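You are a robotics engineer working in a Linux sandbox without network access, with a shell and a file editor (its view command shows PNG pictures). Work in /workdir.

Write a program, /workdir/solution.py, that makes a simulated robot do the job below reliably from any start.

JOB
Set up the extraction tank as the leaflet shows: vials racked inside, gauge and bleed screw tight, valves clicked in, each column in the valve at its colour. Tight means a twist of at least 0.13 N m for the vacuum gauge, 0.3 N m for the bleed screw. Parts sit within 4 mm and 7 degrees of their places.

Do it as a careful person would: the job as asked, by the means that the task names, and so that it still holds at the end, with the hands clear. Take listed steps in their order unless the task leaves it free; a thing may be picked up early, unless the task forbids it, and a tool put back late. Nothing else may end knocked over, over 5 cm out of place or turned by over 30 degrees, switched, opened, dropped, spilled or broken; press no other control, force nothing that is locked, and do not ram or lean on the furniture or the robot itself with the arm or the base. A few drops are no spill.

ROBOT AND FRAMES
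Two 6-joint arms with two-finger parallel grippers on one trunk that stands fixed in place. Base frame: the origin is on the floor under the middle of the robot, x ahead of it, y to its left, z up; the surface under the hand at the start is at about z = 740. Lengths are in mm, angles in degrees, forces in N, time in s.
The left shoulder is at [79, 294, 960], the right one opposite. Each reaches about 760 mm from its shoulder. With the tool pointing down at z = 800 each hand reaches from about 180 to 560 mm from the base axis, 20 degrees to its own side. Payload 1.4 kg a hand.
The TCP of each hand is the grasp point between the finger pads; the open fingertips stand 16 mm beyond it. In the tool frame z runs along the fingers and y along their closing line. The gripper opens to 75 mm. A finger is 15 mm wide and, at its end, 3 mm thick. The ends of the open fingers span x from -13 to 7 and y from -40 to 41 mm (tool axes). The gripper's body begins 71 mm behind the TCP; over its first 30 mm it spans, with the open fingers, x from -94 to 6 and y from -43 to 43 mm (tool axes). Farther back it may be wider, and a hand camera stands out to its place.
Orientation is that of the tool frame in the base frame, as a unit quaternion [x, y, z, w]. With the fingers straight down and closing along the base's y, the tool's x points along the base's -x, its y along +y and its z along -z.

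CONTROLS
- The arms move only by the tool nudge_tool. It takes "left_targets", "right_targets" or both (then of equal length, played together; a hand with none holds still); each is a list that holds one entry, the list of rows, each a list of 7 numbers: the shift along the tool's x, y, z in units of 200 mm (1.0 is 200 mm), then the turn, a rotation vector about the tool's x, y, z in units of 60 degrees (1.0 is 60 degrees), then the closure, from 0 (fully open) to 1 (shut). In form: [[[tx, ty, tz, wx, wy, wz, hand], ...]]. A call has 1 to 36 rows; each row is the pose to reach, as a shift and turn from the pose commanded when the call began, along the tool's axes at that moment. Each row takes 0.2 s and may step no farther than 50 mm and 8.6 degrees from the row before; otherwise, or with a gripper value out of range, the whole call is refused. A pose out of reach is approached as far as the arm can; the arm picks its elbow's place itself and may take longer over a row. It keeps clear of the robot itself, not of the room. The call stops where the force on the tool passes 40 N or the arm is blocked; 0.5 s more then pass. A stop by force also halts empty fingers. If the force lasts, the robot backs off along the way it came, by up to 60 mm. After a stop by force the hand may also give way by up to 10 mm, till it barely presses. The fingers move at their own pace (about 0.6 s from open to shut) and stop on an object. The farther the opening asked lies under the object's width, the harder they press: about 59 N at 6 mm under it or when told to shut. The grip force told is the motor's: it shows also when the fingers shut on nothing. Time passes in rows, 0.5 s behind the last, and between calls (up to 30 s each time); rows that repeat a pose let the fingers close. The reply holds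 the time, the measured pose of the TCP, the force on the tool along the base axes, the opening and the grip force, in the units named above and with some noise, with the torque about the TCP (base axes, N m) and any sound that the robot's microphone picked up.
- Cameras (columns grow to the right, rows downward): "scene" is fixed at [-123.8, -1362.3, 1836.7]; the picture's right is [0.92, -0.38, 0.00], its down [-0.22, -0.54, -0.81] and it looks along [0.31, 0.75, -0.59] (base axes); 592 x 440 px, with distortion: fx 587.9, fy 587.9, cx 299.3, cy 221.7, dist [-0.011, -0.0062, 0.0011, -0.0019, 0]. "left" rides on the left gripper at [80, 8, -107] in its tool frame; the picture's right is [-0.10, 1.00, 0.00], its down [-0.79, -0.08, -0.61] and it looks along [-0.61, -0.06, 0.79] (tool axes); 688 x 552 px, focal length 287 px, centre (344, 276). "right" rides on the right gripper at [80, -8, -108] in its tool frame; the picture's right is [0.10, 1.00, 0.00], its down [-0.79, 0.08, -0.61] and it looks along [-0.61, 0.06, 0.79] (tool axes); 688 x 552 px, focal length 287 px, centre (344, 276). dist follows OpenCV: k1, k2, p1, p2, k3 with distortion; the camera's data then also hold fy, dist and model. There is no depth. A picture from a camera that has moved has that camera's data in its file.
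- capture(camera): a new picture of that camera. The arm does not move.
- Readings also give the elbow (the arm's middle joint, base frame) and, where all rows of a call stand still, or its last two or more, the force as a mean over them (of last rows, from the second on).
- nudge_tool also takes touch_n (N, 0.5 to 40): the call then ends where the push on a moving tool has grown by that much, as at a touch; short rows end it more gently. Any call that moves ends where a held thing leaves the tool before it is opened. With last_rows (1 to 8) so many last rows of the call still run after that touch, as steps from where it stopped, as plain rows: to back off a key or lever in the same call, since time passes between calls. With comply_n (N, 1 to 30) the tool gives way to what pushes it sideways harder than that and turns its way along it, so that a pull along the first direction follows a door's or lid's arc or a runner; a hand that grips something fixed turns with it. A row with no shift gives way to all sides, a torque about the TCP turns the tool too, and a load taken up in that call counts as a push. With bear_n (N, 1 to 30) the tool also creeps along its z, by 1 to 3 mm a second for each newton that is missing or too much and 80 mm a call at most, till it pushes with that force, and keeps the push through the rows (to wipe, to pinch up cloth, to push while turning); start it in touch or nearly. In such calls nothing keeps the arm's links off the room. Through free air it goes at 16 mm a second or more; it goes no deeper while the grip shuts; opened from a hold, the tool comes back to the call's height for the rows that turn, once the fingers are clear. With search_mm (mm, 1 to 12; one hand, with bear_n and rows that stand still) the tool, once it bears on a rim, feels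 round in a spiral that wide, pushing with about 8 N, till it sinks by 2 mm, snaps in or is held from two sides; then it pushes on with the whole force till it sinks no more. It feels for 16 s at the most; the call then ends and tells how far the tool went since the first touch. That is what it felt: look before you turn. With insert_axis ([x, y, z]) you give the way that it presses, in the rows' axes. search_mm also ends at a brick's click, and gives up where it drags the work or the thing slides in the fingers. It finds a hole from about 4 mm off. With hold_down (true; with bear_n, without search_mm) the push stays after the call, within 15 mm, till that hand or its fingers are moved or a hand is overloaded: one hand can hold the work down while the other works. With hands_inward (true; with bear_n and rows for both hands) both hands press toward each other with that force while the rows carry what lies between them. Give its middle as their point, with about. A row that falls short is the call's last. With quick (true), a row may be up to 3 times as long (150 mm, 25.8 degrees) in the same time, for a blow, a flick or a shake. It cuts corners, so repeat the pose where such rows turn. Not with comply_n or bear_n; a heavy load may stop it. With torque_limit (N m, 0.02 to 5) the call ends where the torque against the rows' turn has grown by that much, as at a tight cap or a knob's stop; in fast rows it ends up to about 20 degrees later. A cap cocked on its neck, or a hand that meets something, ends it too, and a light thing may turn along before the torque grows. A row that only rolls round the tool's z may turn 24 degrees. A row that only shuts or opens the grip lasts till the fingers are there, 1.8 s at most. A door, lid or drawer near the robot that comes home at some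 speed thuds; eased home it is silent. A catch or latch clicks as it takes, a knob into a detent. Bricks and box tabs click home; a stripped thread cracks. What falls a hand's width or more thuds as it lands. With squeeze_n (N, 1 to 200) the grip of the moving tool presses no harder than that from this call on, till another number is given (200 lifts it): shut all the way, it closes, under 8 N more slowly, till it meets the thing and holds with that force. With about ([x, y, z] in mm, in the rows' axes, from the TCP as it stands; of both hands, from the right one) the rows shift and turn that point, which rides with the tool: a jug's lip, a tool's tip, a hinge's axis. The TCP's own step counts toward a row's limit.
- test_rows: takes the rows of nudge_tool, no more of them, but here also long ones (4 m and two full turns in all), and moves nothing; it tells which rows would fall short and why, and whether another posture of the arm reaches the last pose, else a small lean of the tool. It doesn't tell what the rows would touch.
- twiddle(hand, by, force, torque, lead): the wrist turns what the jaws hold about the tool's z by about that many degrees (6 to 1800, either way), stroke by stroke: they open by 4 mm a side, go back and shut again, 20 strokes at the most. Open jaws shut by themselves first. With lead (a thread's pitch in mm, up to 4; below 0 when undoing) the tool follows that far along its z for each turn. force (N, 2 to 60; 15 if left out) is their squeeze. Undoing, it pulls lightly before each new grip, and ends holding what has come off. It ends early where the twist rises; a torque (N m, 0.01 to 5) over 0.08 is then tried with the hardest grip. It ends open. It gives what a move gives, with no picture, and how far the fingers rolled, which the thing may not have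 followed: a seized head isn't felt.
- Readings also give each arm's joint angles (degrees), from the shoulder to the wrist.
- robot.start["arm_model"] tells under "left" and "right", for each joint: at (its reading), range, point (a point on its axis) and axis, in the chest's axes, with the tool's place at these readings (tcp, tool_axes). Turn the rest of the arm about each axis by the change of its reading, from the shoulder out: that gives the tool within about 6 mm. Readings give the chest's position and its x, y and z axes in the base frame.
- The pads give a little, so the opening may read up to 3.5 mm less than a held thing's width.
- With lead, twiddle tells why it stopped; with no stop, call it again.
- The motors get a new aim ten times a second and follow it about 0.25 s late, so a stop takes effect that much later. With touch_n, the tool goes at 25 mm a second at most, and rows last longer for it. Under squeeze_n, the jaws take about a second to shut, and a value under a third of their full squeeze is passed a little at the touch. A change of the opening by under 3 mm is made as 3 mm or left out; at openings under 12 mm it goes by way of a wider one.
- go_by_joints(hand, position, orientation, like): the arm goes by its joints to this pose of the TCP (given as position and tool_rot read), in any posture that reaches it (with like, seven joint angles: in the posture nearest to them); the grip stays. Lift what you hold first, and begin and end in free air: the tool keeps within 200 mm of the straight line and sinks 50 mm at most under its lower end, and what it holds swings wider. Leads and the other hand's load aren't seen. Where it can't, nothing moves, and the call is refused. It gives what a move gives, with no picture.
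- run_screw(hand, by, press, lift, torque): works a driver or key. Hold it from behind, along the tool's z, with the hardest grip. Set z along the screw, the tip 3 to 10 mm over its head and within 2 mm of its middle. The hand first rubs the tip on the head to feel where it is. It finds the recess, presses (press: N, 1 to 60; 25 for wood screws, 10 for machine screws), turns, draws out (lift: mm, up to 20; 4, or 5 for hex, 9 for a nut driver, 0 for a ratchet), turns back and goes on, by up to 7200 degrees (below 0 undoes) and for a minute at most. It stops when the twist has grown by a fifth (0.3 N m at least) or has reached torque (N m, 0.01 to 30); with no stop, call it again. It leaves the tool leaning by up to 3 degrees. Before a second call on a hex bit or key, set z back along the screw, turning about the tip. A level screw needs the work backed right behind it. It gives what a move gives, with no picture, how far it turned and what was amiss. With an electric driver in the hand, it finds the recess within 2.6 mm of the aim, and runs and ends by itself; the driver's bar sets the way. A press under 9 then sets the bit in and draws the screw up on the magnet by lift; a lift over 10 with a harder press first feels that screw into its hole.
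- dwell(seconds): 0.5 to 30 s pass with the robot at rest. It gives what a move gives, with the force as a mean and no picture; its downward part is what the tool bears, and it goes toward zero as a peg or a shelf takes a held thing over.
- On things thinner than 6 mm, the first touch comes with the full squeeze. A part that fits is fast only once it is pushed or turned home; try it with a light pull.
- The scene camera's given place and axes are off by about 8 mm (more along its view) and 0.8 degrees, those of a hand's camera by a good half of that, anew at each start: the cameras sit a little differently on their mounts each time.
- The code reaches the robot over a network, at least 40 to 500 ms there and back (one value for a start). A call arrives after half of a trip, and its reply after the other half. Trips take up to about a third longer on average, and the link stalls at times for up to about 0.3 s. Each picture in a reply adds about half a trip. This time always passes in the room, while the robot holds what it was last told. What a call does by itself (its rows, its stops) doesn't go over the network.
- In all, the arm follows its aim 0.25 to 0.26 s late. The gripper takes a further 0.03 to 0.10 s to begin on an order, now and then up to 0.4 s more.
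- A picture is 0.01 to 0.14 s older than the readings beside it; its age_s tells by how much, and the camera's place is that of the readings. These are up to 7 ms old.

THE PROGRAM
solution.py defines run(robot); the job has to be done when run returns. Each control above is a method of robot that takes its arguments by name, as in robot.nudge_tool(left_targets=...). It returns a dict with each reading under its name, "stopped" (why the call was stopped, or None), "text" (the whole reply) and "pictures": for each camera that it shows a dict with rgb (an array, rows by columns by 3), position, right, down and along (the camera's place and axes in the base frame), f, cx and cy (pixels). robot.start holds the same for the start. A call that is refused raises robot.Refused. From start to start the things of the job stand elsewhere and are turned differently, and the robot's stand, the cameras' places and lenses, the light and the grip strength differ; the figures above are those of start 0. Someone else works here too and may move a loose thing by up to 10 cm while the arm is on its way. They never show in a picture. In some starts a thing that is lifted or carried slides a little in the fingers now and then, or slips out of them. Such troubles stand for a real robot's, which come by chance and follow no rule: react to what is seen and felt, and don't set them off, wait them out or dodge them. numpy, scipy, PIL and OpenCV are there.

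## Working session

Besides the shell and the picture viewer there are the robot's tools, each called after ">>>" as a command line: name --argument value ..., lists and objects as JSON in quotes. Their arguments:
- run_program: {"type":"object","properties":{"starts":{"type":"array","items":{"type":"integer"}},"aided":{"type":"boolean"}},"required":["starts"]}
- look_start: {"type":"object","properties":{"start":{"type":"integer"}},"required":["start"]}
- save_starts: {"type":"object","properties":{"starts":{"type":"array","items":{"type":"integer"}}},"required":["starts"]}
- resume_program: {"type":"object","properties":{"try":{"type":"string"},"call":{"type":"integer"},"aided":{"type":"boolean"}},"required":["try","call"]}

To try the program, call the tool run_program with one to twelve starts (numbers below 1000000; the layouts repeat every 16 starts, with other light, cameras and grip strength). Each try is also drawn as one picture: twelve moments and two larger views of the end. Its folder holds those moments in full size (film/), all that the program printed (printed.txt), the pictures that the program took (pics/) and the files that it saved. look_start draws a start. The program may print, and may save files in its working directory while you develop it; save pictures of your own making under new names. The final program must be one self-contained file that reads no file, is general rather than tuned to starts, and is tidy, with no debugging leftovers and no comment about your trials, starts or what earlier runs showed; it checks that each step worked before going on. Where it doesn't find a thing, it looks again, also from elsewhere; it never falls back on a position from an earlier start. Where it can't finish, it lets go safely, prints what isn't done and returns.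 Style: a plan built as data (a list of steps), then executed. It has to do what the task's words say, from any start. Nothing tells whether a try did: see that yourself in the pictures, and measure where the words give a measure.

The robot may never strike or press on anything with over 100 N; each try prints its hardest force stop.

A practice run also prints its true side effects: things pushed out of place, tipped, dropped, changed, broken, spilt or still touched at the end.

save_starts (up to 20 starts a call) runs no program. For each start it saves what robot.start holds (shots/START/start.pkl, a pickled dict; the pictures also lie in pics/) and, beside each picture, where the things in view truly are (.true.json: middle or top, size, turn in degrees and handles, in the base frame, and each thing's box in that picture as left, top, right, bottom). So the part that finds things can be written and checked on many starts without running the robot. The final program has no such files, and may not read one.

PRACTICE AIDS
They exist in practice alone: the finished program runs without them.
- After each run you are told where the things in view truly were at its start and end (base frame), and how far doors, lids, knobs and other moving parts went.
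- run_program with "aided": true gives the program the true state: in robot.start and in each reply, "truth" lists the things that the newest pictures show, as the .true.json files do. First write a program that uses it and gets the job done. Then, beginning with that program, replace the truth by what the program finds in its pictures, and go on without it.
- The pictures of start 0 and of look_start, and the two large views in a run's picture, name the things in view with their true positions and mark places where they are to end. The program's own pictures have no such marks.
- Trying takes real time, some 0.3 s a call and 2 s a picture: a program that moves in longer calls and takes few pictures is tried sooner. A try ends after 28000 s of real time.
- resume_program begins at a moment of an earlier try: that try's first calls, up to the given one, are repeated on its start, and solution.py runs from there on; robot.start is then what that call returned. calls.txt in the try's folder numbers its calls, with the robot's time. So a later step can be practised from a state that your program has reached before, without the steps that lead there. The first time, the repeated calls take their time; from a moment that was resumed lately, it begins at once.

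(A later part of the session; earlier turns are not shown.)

```bash
cd /workdir; wc -l src/*.py; ls runs | tail -30
```

```text
   301 src/a_motion.py
   183 src/b_shapes.py
   504 src/c_sight.py
   253 src/d_search.py
   175 src/e_room.py
   319 src/f_eyes.py
   211 src/g_grips.py
   511 src/h_hands.py
   194 src/i_job.py
  2651 total
010_start12
010_start13
010_start14
010_start15
010_start4
010_start5
010_start6
010_start7
011_start0
011_start1
011_start13
011_start2
011_start3
011_start4
012_start1
012_start14
012_start2
012_start9
013_start16
013_start17
013_start18
013_start19
013_start20
013_start21
013_start22
013_start24
013_start25
013_start26
013_start30
013_start31
```

```bash
cd /workdir; cat src/a_motion.py
```

```text
import re
from collections import namedtuple
from functools import cached_property, lru_cache
from itertools import product

import cv2
import numpy as np
from scipy.spatial.transform import Rotation

UP = np.array([0.0, 0.0, 1.0])
BENCH = 740.0
JOINTS = [0, 1, 3, 4, 5, 6]
SPRINGS = np.array([80.0, 80.0, 80.0, 10.0, 10.0, 10.0])     # N m per radian
DEAD_BAND = np.radians([0.43, 0.86, 0.6, 0.6, 0.4, 0.52])    # first guess, refined while moving
BACKLASH = np.radians([0.15, 0.06, 0.0, 0.05, 0.08, 0.06])
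LINK_MASSES = [1.5, 1.0, 0.45, 0.4, 0.7]
FULL_OPENING = 75.0


class Trouble(Exception):
    """A step did not work as it should."""


# ---------------------------------------------------------------- geometry

def unit(v):
    v = np.asarray(v, float)
    return v / np.maximum(np.linalg.norm(v, axis=-1, keepdims=True), 1e-12)


def norm(v):
    return float(np.linalg.norm(v))


def cross(a, b):
    return np.array([a[1] * b[2] - a[2] * b[1], a[2] * b[0] - a[0] * b[2], a[0] * b[1] - a[1] * b[0]])


def angle_about(axis, a, b):
    """The turn in radians about a unit axis that takes a toward b."""
    return np.arctan2(axis @ cross(a, b), a @ b - (a @ axis) * (b @ axis))


def turn(v):
    return cv2.Rodrigues(np.asarray(v, float))[0]


def turn_of(R):
    return Rotation.from_matrix(R).as_rotvec()


def frame(p=(0, 0, 0), R=np.eye(3)):
    T = np.eye(4)
    T[:3, :3], T[:3, 3] = R, p
    return T


def inverse(T):
    return frame(-T[:3, :3].T @ T[:3, 3], T[:3, :3].T)


def apply(T, points):
    return np.asarray(points, float) @ T[:3, :3].T + T[:3, 3]


def shifted(T, d):
    return frame(T[:3, 3] + d, T[:3, :3])


def blend(A, B, s):
    return frame(A[:3, 3] + s * (B[:3, 3] - A[:3, 3]),
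                 turn(s * turn_of(B[:3, :3] @ A[:3, :3].T)) @ A[:3, :3])


def gap(A, B):
    """Distance in mm and angle in degrees between two frames."""
    return norm(A[:3, 3] - B[:3, 3]), np.degrees(norm(turn_of(A[:3, :3] @ B[:3, :3].T)))


def spin(degrees):
    return turn([0, 0, np.radians(degrees)])


def heading(v):
    return float(np.degrees(np.arctan2(v[1], v[0])))


def wrap(degrees, period=360.0):
    return (degrees + period / 2) % period - period / 2


def tool(p, yaw=0.0, pitch=0.0):
    """Tool frame that faces along yaw; pitch 0 points down, 90 points level. The pads stay upright."""
    return frame(p, spin(yaw) @ turn([0, -np.radians(pitch), 0]) @ np.diag([-1.0, 1.0, -1.0]))


# ---------------------------------------------------------------- arms

class Chain:
    """Kinematics of one arm."""

    def __init__(self, model, chest):
        self.at = np.radians(np.array(model["at"])[JOINTS])
        self.low, self.high = np.radians(np.array(model["range"])[JOINTS]).T
        self.points = np.array(model["point"])[JOINTS] + chest
        self.axes = unit(np.array(model["axis"])[JOINTS])
        axes = Rotation.from_matrix(np.array(model["tool_axes"]).T).as_matrix()
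        self.home = frame(np.array(model["tcp"]) + chest, axes)
        self.home_wrist = self.points[4] + self.axes[4] * (self.axes[4] @ (self.points[5] - self.points[4]))
        self.wrist = apply(inverse(self.home), self.home_wrist)
        self.low[2] = self.at[2] - angle_about(self.axes[1], *np.diff(self.points[1:4], axis=0))    # elbow straight

    def forward(self, q):
        """The tool frame, and a point on and the direction of each joint's axis."""
        R, t = np.eye(3), np.zeros(3)
        points, axes = np.empty((6, 3)), np.empty((6, 3))
        for j in range(6):
            points[j], axes[j] = R @ self.points[j] + t, R @ self.axes[j]
            R = R @ turn(self.axes[j] * (q[j] - self.at[j]))
            t = points[j] - R @ self.points[j]
        return frame(t, R) @ self.home, points, axes

    def jacobian(self, q):
        T, points, axes = self.forward(q)
        return np.vstack([np.cross(axes, T[:3, 3] - points).T, axes.T])

    def solve(self, T):
        """Joint angles with the elbow up for a tool frame, whatever their ranges; None if it is too far."""
        (post, shoulder, elbow, knee), (pan, pitch, _, _, bend, roll) = self.points[:4], self.axes
        wrist = apply(T, self.wrist)
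        first = angle_about(pan, self.home_wrist - post, wrist - post)
        back = turn(-first * pan)
        R, wrist = back @ T[:3, :3] @ self.home[:3, :3].T, post + back @ (wrist - post)
        fifth = np.arccos(np.clip(pitch @ R @ roll * np.sign(pitch @ cross(roll, bend)), -1, 1)) - self.at[4]
        total = angle_about(pitch, turn(fifth * bend) @ roll, R @ roll)
        sixth = angle_about(roll, pitch, (turn(total * pitch) @ turn(fifth * bend)).T @ R @ pitch)
        span = wrist - turn(total * pitch) @ (self.home_wrist - knee) - shoulder
        upper, lower = elbow - shoulder, knee - elbow
        cosine = (span @ span - upper @ upper - lower @ lower) / (2 * norm(upper) * norm(lower))
        if abs(cosine) > 1:
            return None
        third = np.arccos(cosine) + self.low[2] - self.at[2]
        second = angle_about(pitch, upper + turn(third * pitch) @ lower, span)
        return wrap(self.at + [first, second, third, total - second - third, fifth, sixth], 2 * np.pi)

    def strength(self, q):
        """How many newtons the arm can bear down with before a joint yields too far."""
        return float((0.19 * SPRINGS / np.maximum(1e-3 * np.abs(self.jacobian(q)[2]), 1e-6)).min())

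    def weight_torques(self, q):
        T, points, axes = self.forward(q)
        centres = np.array([(points[1] + points[2]) / 2, (points[2] + points[3]) / 2,
                            (points[3] + points[4]) / 2, points[4], points[5] + 30 * T[:3, 2]])
        moments = np.array(LINK_MASSES)[:, None] * centres
        torques = np.zeros(6)
        for j in range(1, 6):
            lever = moments[j - 1:].sum(0) - sum(LINK_MASSES[j - 1:]) * points[j]
            torques[j] = -9.81e-3 * (lever[1] * axes[j, 0] - lever[0] * axes[j, 1])
        return torques


class Drive:
    """Moves one arm by joint paths and makes up for its soft, sticky joints."""

    def __init__(self, name, start):
        self.name = name
        self.chain = Chain(start["arm_model"][name], np.array([0.0, 0.0, round(start["chest position"][2])]))
        self.closure = max(0.0, 1 - start[name + "_opening"] / FULL_OPENING)
        self.q = None
        self.read(start)
        self.lag = np.stack([np.zeros(6), DEAD_BAND], 1)          # per joint: bias and half dead band
        self.lag_cov = np.array([np.diag([0.01 ** 2, (0.4 * w) ** 2]) for w in DEAD_BAND])
        self.anchor()

    def read(self, reply):
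        name = self.name
        self.told = frame(reply[name + "_position"], Rotation.from_quat(reply[name + "_tool_rot"]).as_matrix())
        rough = np.radians(np.array(reply[name + "_joint angles"])[JOINTS])
        T = self.chain.forward(rough)[0]
        J = self.chain.jacobian(rough) * np.array([10, 10, 10, 1e3, 1e3, 1e3])[:, None]
        error = np.r_[10 * (self.told[:3, 3] - T[:3, 3]), 1e3 * turn_of(self.told[:3, :3] @ T[:3, :3].T)]
        self.motors = rough + np.linalg.solve(J.T @ J + 1e6 * np.eye(6), J.T @ error)
        self.trail(self.motors if self.q is None else self.q)
        self.opening = reply[name + "_opening"]
        self.grip_force = reply[name + "_grip_force"]
        self.force = np.array(reply[name + "_contact_force"])
        self.torque = np.array(reply[name + "_ft_torque"])

    def trail(self, before):
        """The joints stay where they were before, as far as the gears' backlash lets them."""
        self.q = np.clip(before, self.motors - BACKLASH, self.motors + BACKLASH)

    def anchor(self):
        """Takes the command to be where the arm is, after a call that moved it by itself."""
        self.aim = self.motors.copy()
        self.way = np.zeros(6)
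        self.lag[:, 0] = 0
        self.unsettle(0.015)

    def unsettle(self, radians):
        self.lag_cov[:, 0, 0] += radians ** 2

    def aims(self, path, wrench=None):
        """Commanded joint angles that make the arm follow a path while it pushes with a wrench."""
        out, way, mark = [], self.way.copy(), self.q.copy()
        for k, q in enumerate(path):
            moving = np.abs(q - mark) > np.radians(0.04)
            way[moving] = np.sign(q - mark)[moving]
            mark[moving] = q[moving]
            aim = q + self.lag[:, 0] + self.lag[:, 1] * way
            if wrench is not None:
                aim = aim + self.chain.jacobian(q).T @ (wrench[k] * [1e-3, 1e-3, 1e-3, 1, 1, 1]) / SPRINGS
            out.append(np.clip(aim, self.chain.low + 0.004, self.chain.high - 0.004))
        return out, way

    def learn(self, before):
        """Updates the friction model from where a move through free air has ended."""
        travel = np.abs(self.q - before).max()
        for j in range(6):
            P = self.lag_cov[j] + np.diag([(0.0012 + 0.012 * min(travel, 1.0)) ** 2, 0.0003 ** 2])
            h = np.array([1.0, self.way[j]])
            gain = P @ h / (h @ P @ h + 0.0006 ** 2)
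            self.lag[j] += gain * (self.aim[j] - self.q[j] - h @ self.lag[j])
            self.lag[j, 1] = np.clip(self.lag[j, 1], 0.2 * DEAD_BAND[j], 2.5 * DEAD_BAND[j])
            self.lag_cov[j] = P - np.outer(gain, h @ P)

    def batch(self, aims):
        """How many of some commanded postures fit into one call, whose turn has to stay under half a circle."""
        origin = self.chain.forward(self.aim)[0]
        return next((k for k, aim in enumerate(aims[:36]) if gap(origin, self.chain.forward(aim)[0])[1] > 150), len(aims[:36]))

    def rows(self, aims):
        origin = inverse(self.chain.forward(self.aim)[0])
        frames = [origin @ self.chain.forward(aim)[0] for aim in aims]
        return [[float(v) for v in np.r_[T[:3, 3] / 200, np.degrees(turn_of(T[:3, :3])) / 60, self.closure]] for T in frames]


class Body:
    """Both arms, and the calls that move them."""

    def __init__(self, robot):
        self.robot = robot
        self.drives = {name: Drive(name, robot.start) for name in ("left", "right")}
        self.snaps = 0                            # how often something has been heard to snap in
        self.stop = ""                            # why the last call was stopped

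    def take(self, reply):
        for drive in self.drives.values():
            drive.read(reply)
        self.stop = reply["stopped"] or ""
        self.snaps += any(line.startswith("heard") and ("snap" in line or "click" in line) for line in reply["text"].splitlines())
        return reply

    def readings(self):
        return {name: (drive.q, drive.opening) for name, drive in self.drives.items()}

    def send(self, aims, **options):
        """Plays commanded joint paths of equal length; says whether they ran to their end."""
        drives = [self.drives[name] for name in aims]
        rows = {drive.name: [] for drive in drives}
        last = {drive.name: drive.aim for drive in drives}
        for k in range(len(aims[drives[0].name])):
            steps = [gap(d.chain.forward(last[d.name])[0], d.chain.forward(aims[d.name][k])[0]) for d in drives]
            parts = int(max(max(mm / 44, degrees / 7.6) for mm, degrees in steps)) + 1
            for name in rows:
                rows[name] += [last[name] + (aims[name][k] - last[name]) * (i + 1) / parts for i in range(parts)]
                last[name] = aims[name][k]
        while rows[drives[0].name]:
            count = min(drive.batch(rows[drive.name]) for drive in drives)
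            targets = {drive.name + "_targets": [drive.rows(rows[drive.name][:count])] for drive in drives}
            reply = self.take(self.robot.nudge_tool(**targets, **options))
            short = re.search(r"out of reach.*?row (\d+)", reply["text"])
            for drive in drives:
                drive.aim = rows[drive.name][(int(short[1]) if short else count) - 1]
                del rows[drive.name][:count]
                if reply["stopped"]:
                    drive.anchor()
                elif short:
                    drive.unsettle(0.01)
            if reply["stopped"] or short:
                return False
        return True

    def follow(self, paths, wrenches=None, slop=np.inf, **options):
        """Moves along joint paths, one per arm; a miss of under slop mm is put down to the joints' friction."""
        count = max(len(path) for path in paths.values())
        aims, before = {}, {}
        for name, path in paths.items():
            drive = self.drives[name]
            before[name] = drive.q
            aims[name], drive.way = drive.aims(path, (wrenches or {}).get(name))
            aims[name] += [aims[name][-1]] * (count - len(path))
        done = self.send(aims, **options)
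        for name, path in paths.items() if done else ():
            drive, came = self.drives[name], before[name].copy()
            for q in path:
                came = np.where(np.abs(q - path[-1]) > np.radians(1), q, came)
            drive.trail(came)
            if gap(drive.told, drive.chain.forward(path[-1])[0])[0] < slop:
                drive.learn(before[name])
        return done
```

```bash
cd /workdir; cat src/b_shapes.py; sed -n 1,260p src/c_sight.py
```

```text
# ---------------------------------------------------------------- shapes

# Colours of upward faces, as multiples of the bench's colour.
TONES = {
    "black": (0.39, 0.4, 0.42), "hole": (0.18, 0.18, 0.18), "white": (1.45, 1.45, 1.47), "grey": (1.22, 1.25, 1.28),
    "floor": (1.06, 1.14, 1.13), "slate": (0.72, 0.78, 0.88), "teal": (0.53, 0.8, 0.95), "brown": (0.64, 0.42, 0.33),
    "pit": (0.33, 0.5, 0.6), "brass": (1.2, 0.93, 0.3), "red": (1.21, 0.47, 0.45), "yellow": (1.41, 1.18, 0.39), "green": (0.44, 0.96, 0.57),
    "blue": (0.43, 0.7, 1.33), "purple": (0.81, 0.53, 1.1), "glass": None,
}
COLOURS = ["red", "yellow", "green", "blue", "purple"]
PITCH = 34.0                                      # between ports, and between the rack's holes
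SLOTS = [PITCH * (k - 2) for k in range(5)]
STORES = [48.0 * (k - 2) for k in range(5)]       # holes of the strips that the small parts come in
STUD = 111.6
FACES = [(0, 1, 2), (4, 5, 6), (0, 1, 4), (2, 3, 6), (0, 2, 4), (1, 3, 5)]
SEAMS = [(a, a | bit) for a in range(8) for bit in (1, 2, 4) if not a & bit]


def brick(x, y, z, tone):
    """A box; a single number stands for a half width."""
    x, y = [(-v, v) if np.isscalar(v) else v for v in (x, y)]
    return np.array([[a, b, c] for a in x for b in y for c in z], float), tone


def rod(radius, z, tone, x=0.0):
    return np.array([x, 0.0, radius, *z]), tone


def walls(x, y, thickness, z, tone):
    return [brick(x, sorted((s * y, s * (y - thickness))), z, tone) for s in (-1, 1)] + \
           [brick(sorted((s * x, s * (x - thickness))), y - thickness, z, tone) for s in (-1, 1)]


def spaced(a, b, step):
    count = max(1, int(round(norm(b - a) / step)))
    return a + (b - a) * ((np.arange(count) + 0.5) / count)[:, None]


class Shape:
    """A rigid thing made of six-sided bricks and of rods along its z."""

    def __init__(self, *solids, shaded_to=-np.inf):
        self.shaded_to = shaded_to                # edges under this height are lost in the thing's own shadow
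        bricks = [(data, tone) for data, tone in solids if data.ndim == 2]
        rods = [(data, tone) for data, tone in solids if data.ndim == 1]
        self.corners = np.array([data for data, _ in bricks]).reshape(-1, 8, 3)
        self.rods = np.array([data for data, _ in rods]).reshape(-1, 5)
        self.opaque = np.array([TONES[tone] is not None for _, tone in bricks], bool)
        self.tones = np.array([TONES[tone] for _, tone in bricks + rods if TONES[tone]])
        a, b, c = (self.corners[:, list(k)] for k in zip(*FACES))
        normals = unit(np.cross(b - a, c - a))
        normals *= np.sign(((a - self.corners.mean(1, keepdims=True)) * normals).sum(2, keepdims=True))
        self.normals, self.offsets = normals, (normals * a).sum(2)
        ends = [self.rods[:, [0, 1, k]] + self.rods[:, [2]] * [x, y, 0]
                for k in (3, 4) for x, y in ((1, 0), (-1, 0), (0, 1), (0, -1))]
        self.extremes = np.vstack([self.corners.reshape(-1, 3)] + ends)
        self.centre = (self.extremes.min(0) + self.extremes.max(0)) / 2
        self.half = self.extremes.max(0) - self.centre
        self.radius = np.linalg.norm(self.extremes - self.centre, axis=1).max()

    def cast(self, eye, rays):
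        """For each unit ray from the eye: how far it goes, and the tone and the normal of what it hits."""
        reach, normals = [], []
        if self.opaque.any():
            faces = self.normals[self.opaque]
            slope = (rays @ faces.reshape(-1, 3).T).reshape(len(rays), -1, 6)
            t = (self.offsets[self.opaque] - faces @ eye) / np.where(np.abs(slope) < 1e-9, 1e-9, slope)
            entering = np.where(slope < 0, t, -np.inf)
            near = entering.max(2)
            reach.append(np.where((near > 0) & (near < np.where(slope >= 0, t, np.inf).min(2)), near, np.inf))
            normals.append(faces[np.arange(len(faces)), entering.argmax(2)])
        if len(self.rods):
            start, flat = eye[:2] - self.rods[:, :2], rays[:, :2]
            a, b = (flat ** 2).sum(1, keepdims=True) + 1e-12, flat @ start.T
            square = b ** 2 - a * ((start ** 2).sum(1) - self.rods[:, 2] ** 2)
            root = np.sqrt(np.maximum(square, 0))
            caps = (self.rods[:, 3:] - eye[2]) / np.where(np.abs(rays[:, 2]) < 1e-9, 1e-9, rays[:, 2])[:, None, None]
            side = (-b - root) / a
            near, far = np.maximum(side, caps.min(2)), np.minimum((-b + root) / a, caps.max(2))
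            reach.append(np.where((square > 0) & (near > 0) & (near < far), near, np.inf))
            radial = np.dstack([(start + side[..., None] * flat[:, None]) / self.rods[:, 2:3], np.zeros_like(side)])
            normals.append(np.where((side < near)[..., None], -np.sign(rays[:, 2])[:, None, None] * UP, radial))
        reach = np.hstack(reach)
        rows, first = np.arange(len(rays)), reach.argmin(1)
        return reach[rows, first], self.tones[first], np.concatenate(normals, 1)[rows, first]

    def edges(self, eye, step):
        """Points and directions of the edges and outlines that may show from the eye."""
        points, directions = [], []
        for corners, normals, offsets in zip(*(a[self.opaque] for a in (self.corners, self.normals, self.offsets))):
            facing = np.abs(corners @ normals.T - offsets)[:, normals @ eye > offsets] < 1e-3
            flat = abs(corners[1, 2] - corners[0, 2]) < 0.2
            for a, b in SEAMS:
                if (facing[a] & facing[b]).any() and (a & b & 1 or not flat):
                    points.append(spaced(corners[a], corners[b], step))
                    directions.append(np.tile(unit(corners[b] - corners[a]), (len(points[-1]), 1)))
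        for x, y, radius, low, high in self.rods:
            angles = np.linspace(0, 2 * np.pi, max(8, int(2 * np.pi * radius / step)), endpoint=False)
            ring = np.c_[np.cos(angles), np.sin(angles), 0 * angles]
            for z in ([high] if high - low < 0.2 else [low, high]):
                points.append([x, y, z] + radius * ring)
                directions.append(np.cross(UP, ring))
            away = eye[:2] - [x, y]
            if high - low > 1 and norm(away) > radius:
                for sign in (-1, 1):
                    angle = np.arctan2(away[1], away[0]) + sign * np.arccos(radius / norm(away))
                    foot = np.array([x + radius * np.cos(angle), y + radius * np.sin(angle), low])
                    points.append(spaced(foot, foot + (high - low) * UP, step))
                    directions.append(np.tile(UP, (len(points[-1]), 1)))
        points, directions = np.vstack(points), np.vstack(directions)
        return points[points[:, 2] > self.shaded_to], directions[points[:, 2] > self.shaded_to]

    @cached_property
    def cloud(self):
        """Points on the surface, a few millimetres apart."""
        points = []
        for corners in self.corners:
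            for a, b, c in FACES:
                u, v = corners[b] - corners[a], corners[c] - corners[a]
                s, t = (w.reshape(-1, 1) for w in np.meshgrid(*(np.linspace(0, 1, int(norm(w) / 8) + 2) for w in (u, v))))
                points.append(corners[a] + s * u + t * v + s * t * (corners[b | c] - corners[b] - v))
        for x, y, radius, low, high in self.rods:
            s, t = np.meshgrid(np.linspace(0, 2 * np.pi, int(0.8 * radius) + 6, endpoint=False),
                               np.linspace(low, high, int((high - low) / 8) + 2))
            points.append(np.c_[x + radius * np.cos(s.ravel()), y + radius * np.sin(s.ravel()), t.ravel()])
        points = np.vstack(points)
        return points[np.unique(np.round(points / 1.5), axis=0, return_index=True)[1]]

    def distance(self, points):
        """How far each point is from the shape at least; below zero inside."""
        x, y, z = points = np.ascontiguousarray(points.T)
        across, along, radius, low, high = self.rods.T[..., None]
        bricks = (self.normals @ points - self.offsets[..., None]).max(1, initial=-np.inf)
        rods = np.maximum(np.sqrt((x - across) ** 2 + (y - along) ** 2) - radius, np.maximum(low - z, z - high))
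        return np.vstack([bricks, rods]).min(0)


def decal(z):
    return z, z + 0.1


SHAPES = {
    "tank": Shape(brick(142, 50, (0, 7), "black"), brick(130.2, 39, (7, 12.7), "floor"),
                  *walls(130, 39, 7, (12.7, 92), "glass"), *walls(130.4, 39.2, 7.5, (92, 92.7), "black")),
    "rack": Shape(brick(121, 30, (0, 2.8), "teal"), brick(99.8, 14, (2.8, 9.2), "teal"), brick(99.8, 14, (32, 51.7), "teal"),
                  *[brick(sorted((92.4 * s, 99.8 * s)), 14, (9.2, 32), "teal") for s in (-1, 1)],
                  *[brick(sorted((92.4 * s, 99.8 * s)), 9.6, (51.7, 69.3), "teal") for s in (-1, 1)],
                  *[rod(8.3, decal(51.7), "pit", x) for x in SLOTS]),
    "lid": Shape(brick(122, 31, (0, 6), "black"), brick(130, 39, (6, 11.9), "grey"), brick(126, 15.1, (11.9, 25.6), "grey"),
                 *[brick((x - 12, x + 12), y, decal(11.9), colour)
                   for x, colour in zip(SLOTS, COLOURS) for y in ((-35, -19), (19, 35))],
                 *[rod(3.3, decal(25.6), "hole", x) for x in SLOTS],
                 *[rod(4.8, (25.6, 37), "grey", x) for x in (-STUD, STUD)], shaded_to=10),
    "strip": Shape(brick(117.8, 16, (0, 14), "slate"), *[rod(3.8, decal(14), "hole", x) for x in STORES]),
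    "tray": Shape(brick(117.8, 19, (0, 24.3), "slate")),
    "vial": Shape(rod(7.4, (0, 66), "brown"), rod(6.3, decal(66), "hole")),
    "gauge": Shape(rod(9.3, (0, 14.5), "brass"), rod(20, (14.5, 33), "black"), rod(18.2, decal(33), "white")),
    "screw": Shape(rod(9.1, (0, 13.3), "brass"), rod(13, (13.3, 26), "brass")),
    "valve": Shape(rod(3.1, (0, 10), "white"), rod(5.6, (10, 18), "black"), rod(7.2, (18, 32), "black"),
                   rod(3.8, decal(32), "hole")),
    **{colour: Shape(rod(3, (0, 10), "white"), rod(7.4, (10, 23), "white"), rod(7.4, (23, 54.5), colour),
                     rod(7.4, (54.5, 67.7), "white"), rod(9.6, (67.7, 70), "white")) for colour in COLOURS},
}

TRUNK = Shape(brick((-65, 158), 428, (780, 855), "black"), brick((-70, 10), 40, (855, 1500), "black"),
              *[brick((0, 120), (y - 55, y + 55), (855, 1030), "black") for y in (-300, 300)])

# Cuts through a finger along the tool's z: z, front x, back x, thickness.
FINGER = np.array([[16, 4, -3, 2], [13, 6.5, -6.3, 2.5], [6, 6.5, -12.5, 3.7], [-2, 6.5, -19.1, 5.2],
                   [-12, 6.5, -25.3, 6.8], [-27, 6.5, -34.8, 12.9], [-42, 6.5, -45, 19.3], [-71, 6.5, -94, 24]])


@lru_cache(maxsize=None)
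def gripper(opening, side):
    """The hand in its tool frame; side is 1 for the left hand and -1 for the right."""
    fingers = [(np.array([[cut[1 + a], sign * (opening / 2 + b * cut[3]), cut[0]]
                          for a in (0, 1) for b in (0, 1) for cut in pair]), "black")
               for sign in (-1, 1) for pair in zip(FINGER, FINGER[1:])]
    camera = apply(frame([80, 8 * side, -107.5], turn([0, np.radians(-37.7), 0])), brick((-42, 8), 15, (-27, 3), "glass")[0])
    return Shape(*fingers, brick((-94, 7), max(43, opening / 2 + 22), (-101, -71), "black"),
                 brick((-80, 2), opening / 2 + 1, (-71, -62), "black"),
                 rod(33, (-215, -101), "black", -44), (camera, "glass"), brick((-15, 70), 12, (-143, -120), "glass"))

# ---------------------------------------------------------------- what is believed

class Thing:
    """A part, or a camera: its frame within its parent, which is a hand, another thing or nothing."""

    def __init__(self, kind, slot):
        self.kind, self.slot = kind, slot
        self.name = kind + " column" * (kind in COLOURS)
        self.shape = SHAPES.get(kind)
        self.local, self.parent = None, None
        self.big = self.shape is not None and self.shape.radius > 60
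        self.lost = self.shape is not None
        self.misses = 0                           # how many pictures in a row have failed to show it
        self.sunk_to = 0.0                        # the height up to which it is in a holder
        self.failed = []                          # the hands and grips that have not worked on it
        self.goal = None                          # the seat that it is bound for
        self.fast = False                         # whether a catch or a thread holds it there

    def pose(self):
        return self.local if self.parent is None else self.parent.pose() @ self.local

    def middle(self):
        return apply(self.pose(), self.shape.centre)

    def root(self):
        return self if self.parent is None else self.parent.root()

    def twists(self):
        """How the frame moves (at the base's origin) with each uncertain number."""
        J, R = np.zeros((6, UNKNOWNS)), np.eye(3)
        if self.parent is not None:
            J, R = self.parent.twists(), self.parent.pose()[:3, :3]
        J[:, self.slot] = carried(-self.pose()[:3, 3]) @ np.kron(np.eye(2), R)
        return J

    def correct(self, step):
        self.local = twisted(self.local, step, self.local[:3, 3])


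# A place within a host (None: the bench). It is entered from depth mm above; a thing less than slack mm over it is in.
# Its lock is what makes a thing fast there, if anything does: "snap" or "thread".
Seat = namedtuple("Seat", "host frame depth slack lock", defaults=(4.0, None))


def seat_frame(seat):
    return seat.frame if seat.host is None else seat.host.pose() @ seat.frame


def offset_from(thing, seat):
    """How far a thing is beside and above its seat, and by how many degrees it leans.

    A long thing is measured at its worse end, a round one at its foot or where it passes the seat's mouth."""
    T, S = thing.pose(), seat_frame(seat)
    sunk = np.clip(S[2, 3] + seat.depth - T[2, 3], 0, seat.depth)
    points = np.outer([-1, 1], [thing.shape.half[0], 0, 0]) if thing.big else [sunk * UP]
    errors = apply(T, points) - apply(S, points)
    return np.linalg.norm(errors[:, :2], axis=1).max(), errors[:, 2].max(), np.degrees(np.arccos(np.clip(T[:3, 2] @ S[:3, 2], -1, 1)))


def is_in(thing, seat):
    beside, above, lean = offset_from(thing, seat)
    if seat.host is None:
        return beside < 18 and above < 8 and lean < 30
    return beside < 3.5 + (2 if thing.big else seat.depth / 30) and -5 < above < seat.slack and lean < 12


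class Hand:
    """The true tool frame of an arm. Its errors: 6 joint offsets, 6 of play, 2 of sag and 5 of the shoulder's place."""

    def __init__(self, drive, slot):
        self.drive, self.name, self.chain, self.slot = drive, drive.name, drive.chain, slot
        self.side = 1 if self.name == "left" else -1
        self.errors = np.r_[np.zeros(12), SAG, np.zeros(5)]
        self.q, self.opening = drive.q, drive.opening
        self.parent = self.camera = self.held = self.gripped = self.source = self.grey = None
        self.kind, self.lost = "hand", False
        self.cache = (None, None)

    @property
    def shape(self):
        return gripper(round(self.opening), self.side)

    def holds(self):
        return self.held is not None and self.opening > 0.65 * self.gripped

    def effects(self, q):
        torques = self.chain.weight_torques(q)
        return np.c_[np.eye(6), np.eye(6), torques * [0, 1, 1, 0, 0, 0], torques * [0, 0, 0, 1, 1, 1]]

    def base(self):
        return twisted(np.eye(4), np.r_[self.errors[14:], 0], self.chain.points[0])

    def forward(self, q):
        """The true tool frame and joint axes for a reading."""
        T, points, axes = self.chain.forward(q + self.effects(q) @ self.errors[:14])
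        base = self.base()
        return base @ T, apply(base, points), axes @ base[:3, :3].T

    def solve(self, T, exact=True):
        """The reading at which the tool truly has a frame; None if it is out of reach."""
        true = self.chain.solve(inverse(self.base()) @ T)
        if true is None:
            return None
        q = true - self.errors[:6]
        if exact:
            q = true - self.effects(q) @ self.errors[:14]
        return q if self.leeway(q) > 0 else None

    def leeway(self, q):
        """How many degrees the tightest joint has left, as it is read and as it truly stands."""
        offsets = self.errors[:6]
        return np.degrees(min((q + np.minimum(offsets, 0) - self.chain.low - STAY_OFF).min(),
                              (self.chain.high - STAY_OFF * [1, 1, 0, 1, 1, 1] - q - np.maximum(offsets, 0)).min()))

    def trunk_room(self, q, opening=40):
        """How far the hand keeps from the robot's body, both truly and as the robot reckons."""
        corners = gripper(round(opening), self.side).extremes
        return TRUNK.distance(np.vstack([apply(T, corners) for T in (self.forward(q)[0], self.chain.forward(q)[0])])).min()

    def state(self):
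        key = self.q.tobytes() + self.errors.tobytes()
        if key != self.cache[0]:
            self.cache = key, self.forward(self.q)
        return self.cache[1]

    def pose(self):
        return self.state()[0]

    def root(self):
        return self

    def twists(self):
        _, points, axes = self.state()
        J = np.zeros((6, UNKNOWNS))
        J[:, self.slot] = np.c_[np.vstack([np.cross(points, axes).T, axes.T]) @ self.effects(self.q),
                                carried(-points[0])[:, :5]]
        return J

    def correct(self, step):
        self.errors = self.errors + step


ARM_ERRORS = 19
UNKNOWNS = 2 * ARM_ERRORS + 6 * 26
COARSE = 4                                        # pixels to one of a rendering
PLAY = np.radians([0.07, 0.06, 0.08, 0.12, 0.1, 0.1])
STAY_OFF = np.radians([2, 2, 10, 1.5, 20, 1.5])    # from the joints' ends and from singular postures
SAG = np.radians([0.03, 0.45])                    # per N m, of the big and of the small joints


def carried(offset):
    """Takes a twist to a point that lies at an offset from its own."""
    M = np.eye(6)
    M[:3, 3:] = np.cross(offset, np.eye(3))
    return M


def twisted(T, twist, centre):
    R = turn(twist[3:])
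    return frame(centre + twist[:3] + R @ (T[:3, 3] - centre), R @ T[:3, :3])


def spread(mm, degrees):
    """Covariance of a twist from its standard deviations along and about each axis."""
    return np.diag(np.r_[np.broadcast_to(mm, 3), np.radians(np.broadcast_to(degrees, 3))] ** 2)


class Belief:
    """A Kalman filter over the arms' errors, the cameras' mounts and the poses of all parts."""

    def __init__(self, body, pictures):
        self.cov = np.zeros((UNKNOWNS, UNKNOWNS))
        self.hands = {name: Hand(drive, slice(ARM_ERRORS * k, ARM_ERRORS * (k + 1)))
                      for k, (name, drive) in enumerate(body.drives.items())}
        self.things = []
        self.area = None                          # the corners of the part of the bench that the job takes up
        for name, hand in self.hands.items():
            picture = pictures[name]
            axes = Rotation.from_matrix(np.c_[picture["right"], picture["down"], picture["along"]]).as_matrix()
            hand.camera = self.add("camera")
            hand.camera.local, hand.camera.parent = inverse(hand.drive.told) @ frame(picture["position"], axes), hand
        self.forget_arms()

    def add(self, kind):
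        first = 2 * ARM_ERRORS + 6 * len(self.things)
        self.things.append(Thing(kind, slice(first, first + 6)))
        return self.things[-1]

    def known(self):
        return [thing for thing in self.things if thing.shape and not thing.root().lost]

    def lose(self, thing):
        thing.local, thing.parent, thing.lost = thing.pose(), None, True

    def other(self, hand):
        return self.hands["right" if hand.name == "left" else "left"]

    def reset(self, block, cov):
        self.cov[block.slot, :] = self.cov[:, block.slot] = 0
        self.cov[block.slot, block.slot] = cov

    def forget_arms(self):
        for hand in self.hands.values():
            self.reset(hand, np.diag(np.r_[np.radians([0.8, 0.8, 0.8, 2.8, 1.6, 2.2]), PLAY, 0.6 * SAG,
                                           13, 4, 4, np.radians([0.4, 0.8])] ** 2))
            self.reset(hand.camera, spread([6, 5, 7], 0.6))

    def put(self, thing, T, cov, parent=None, pivot=None):
        """Sets a pose anew; cov is about the pivot and along the parent's axes."""
        thing.local, thing.parent, thing.lost = T if parent is None else inverse(parent.pose()) @ T, parent, False
        thing.misses = 0
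        self.reset(thing, 0.0)
        self.loosen(thing, cov, thing.middle() if pivot is None else pivot)

    def loosen(self, thing, cov, pivot):
        R = np.eye(3) if thing.parent is None else thing.parent.pose()[:3, :3]
        M = carried((thing.pose()[:3, 3] - pivot) @ R)
        self.cov[thing.slot, thing.slot] += M @ cov @ M.T

    def advance(self, readings):
        """Takes new joint readings and openings; the play fades with the way gone."""
        for name, (q, opening) in readings.items():
            hand = self.hands[name]
            kept = np.exp(-np.abs(q - hand.q).max() / 0.5)
            play = slice(hand.slot.start + 6, hand.slot.start + 12)
            self.cov[play, :] *= kept
            self.cov[:, play] *= kept
            self.cov[play, play] += np.diag(PLAY ** 2 * (1 - kept ** 2))
            hand.errors = hand.errors * np.r_[np.ones(6), np.full(6, kept), np.ones(7)]
            hand.q, hand.opening = q, opening

    def link(self, thing, seer):
        """How a thing's middle moves against another frame with each uncertain number."""
        return carried(apply(thing.pose(), thing.shape.centre)) @ (thing.twists() - seer.twists())

    def doubt(self, thing, seer):
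        H = self.link(thing, seer)
        return H @ self.cov @ H.T

    def slack(self, hand, point):
        """How unsure it is where a point by the known things lies, as a hand's camera sees it."""
        anchors = [thing.twists() for thing in self.known() if thing.parent is None][:1]
        H = carried(point) @ (hand.camera.twists() - sum(anchors))
        return H @ self.cov @ H.T

    def scene(self, without=None):
        things = self.known() + list(self.hands.values())
        return [(thing.shape, thing.pose()) for thing in things if thing is not without] + [(TRUNK, np.eye(4))]

    def rendering(self, view):
        """Coarse pictures of the depth, the colour and the number of the known things in a view."""
        self.advance(view.readings)
        eye = view.hand.camera.pose()
        grid = np.dstack(np.meshgrid(*(np.arange(0, n, COARSE) + (COARSE - 1) / 2 for n in view.size)))
        rays = view.rays(eye, grid.reshape(-1, 2))
        reach, colour, owner = cast(self.scene(), eye[:3, 3], rays)
        depth = (reach * (rays @ eye[:3, 2])).astype(np.float32).reshape(grid.shape[:2])
        near = cv2.erode(depth, np.ones((5, 5)))
        return np.where(near < 135, near, depth), colour.reshape(*depth.shape, 3).astype(np.float32), owner.reshape(depth.shape)
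```

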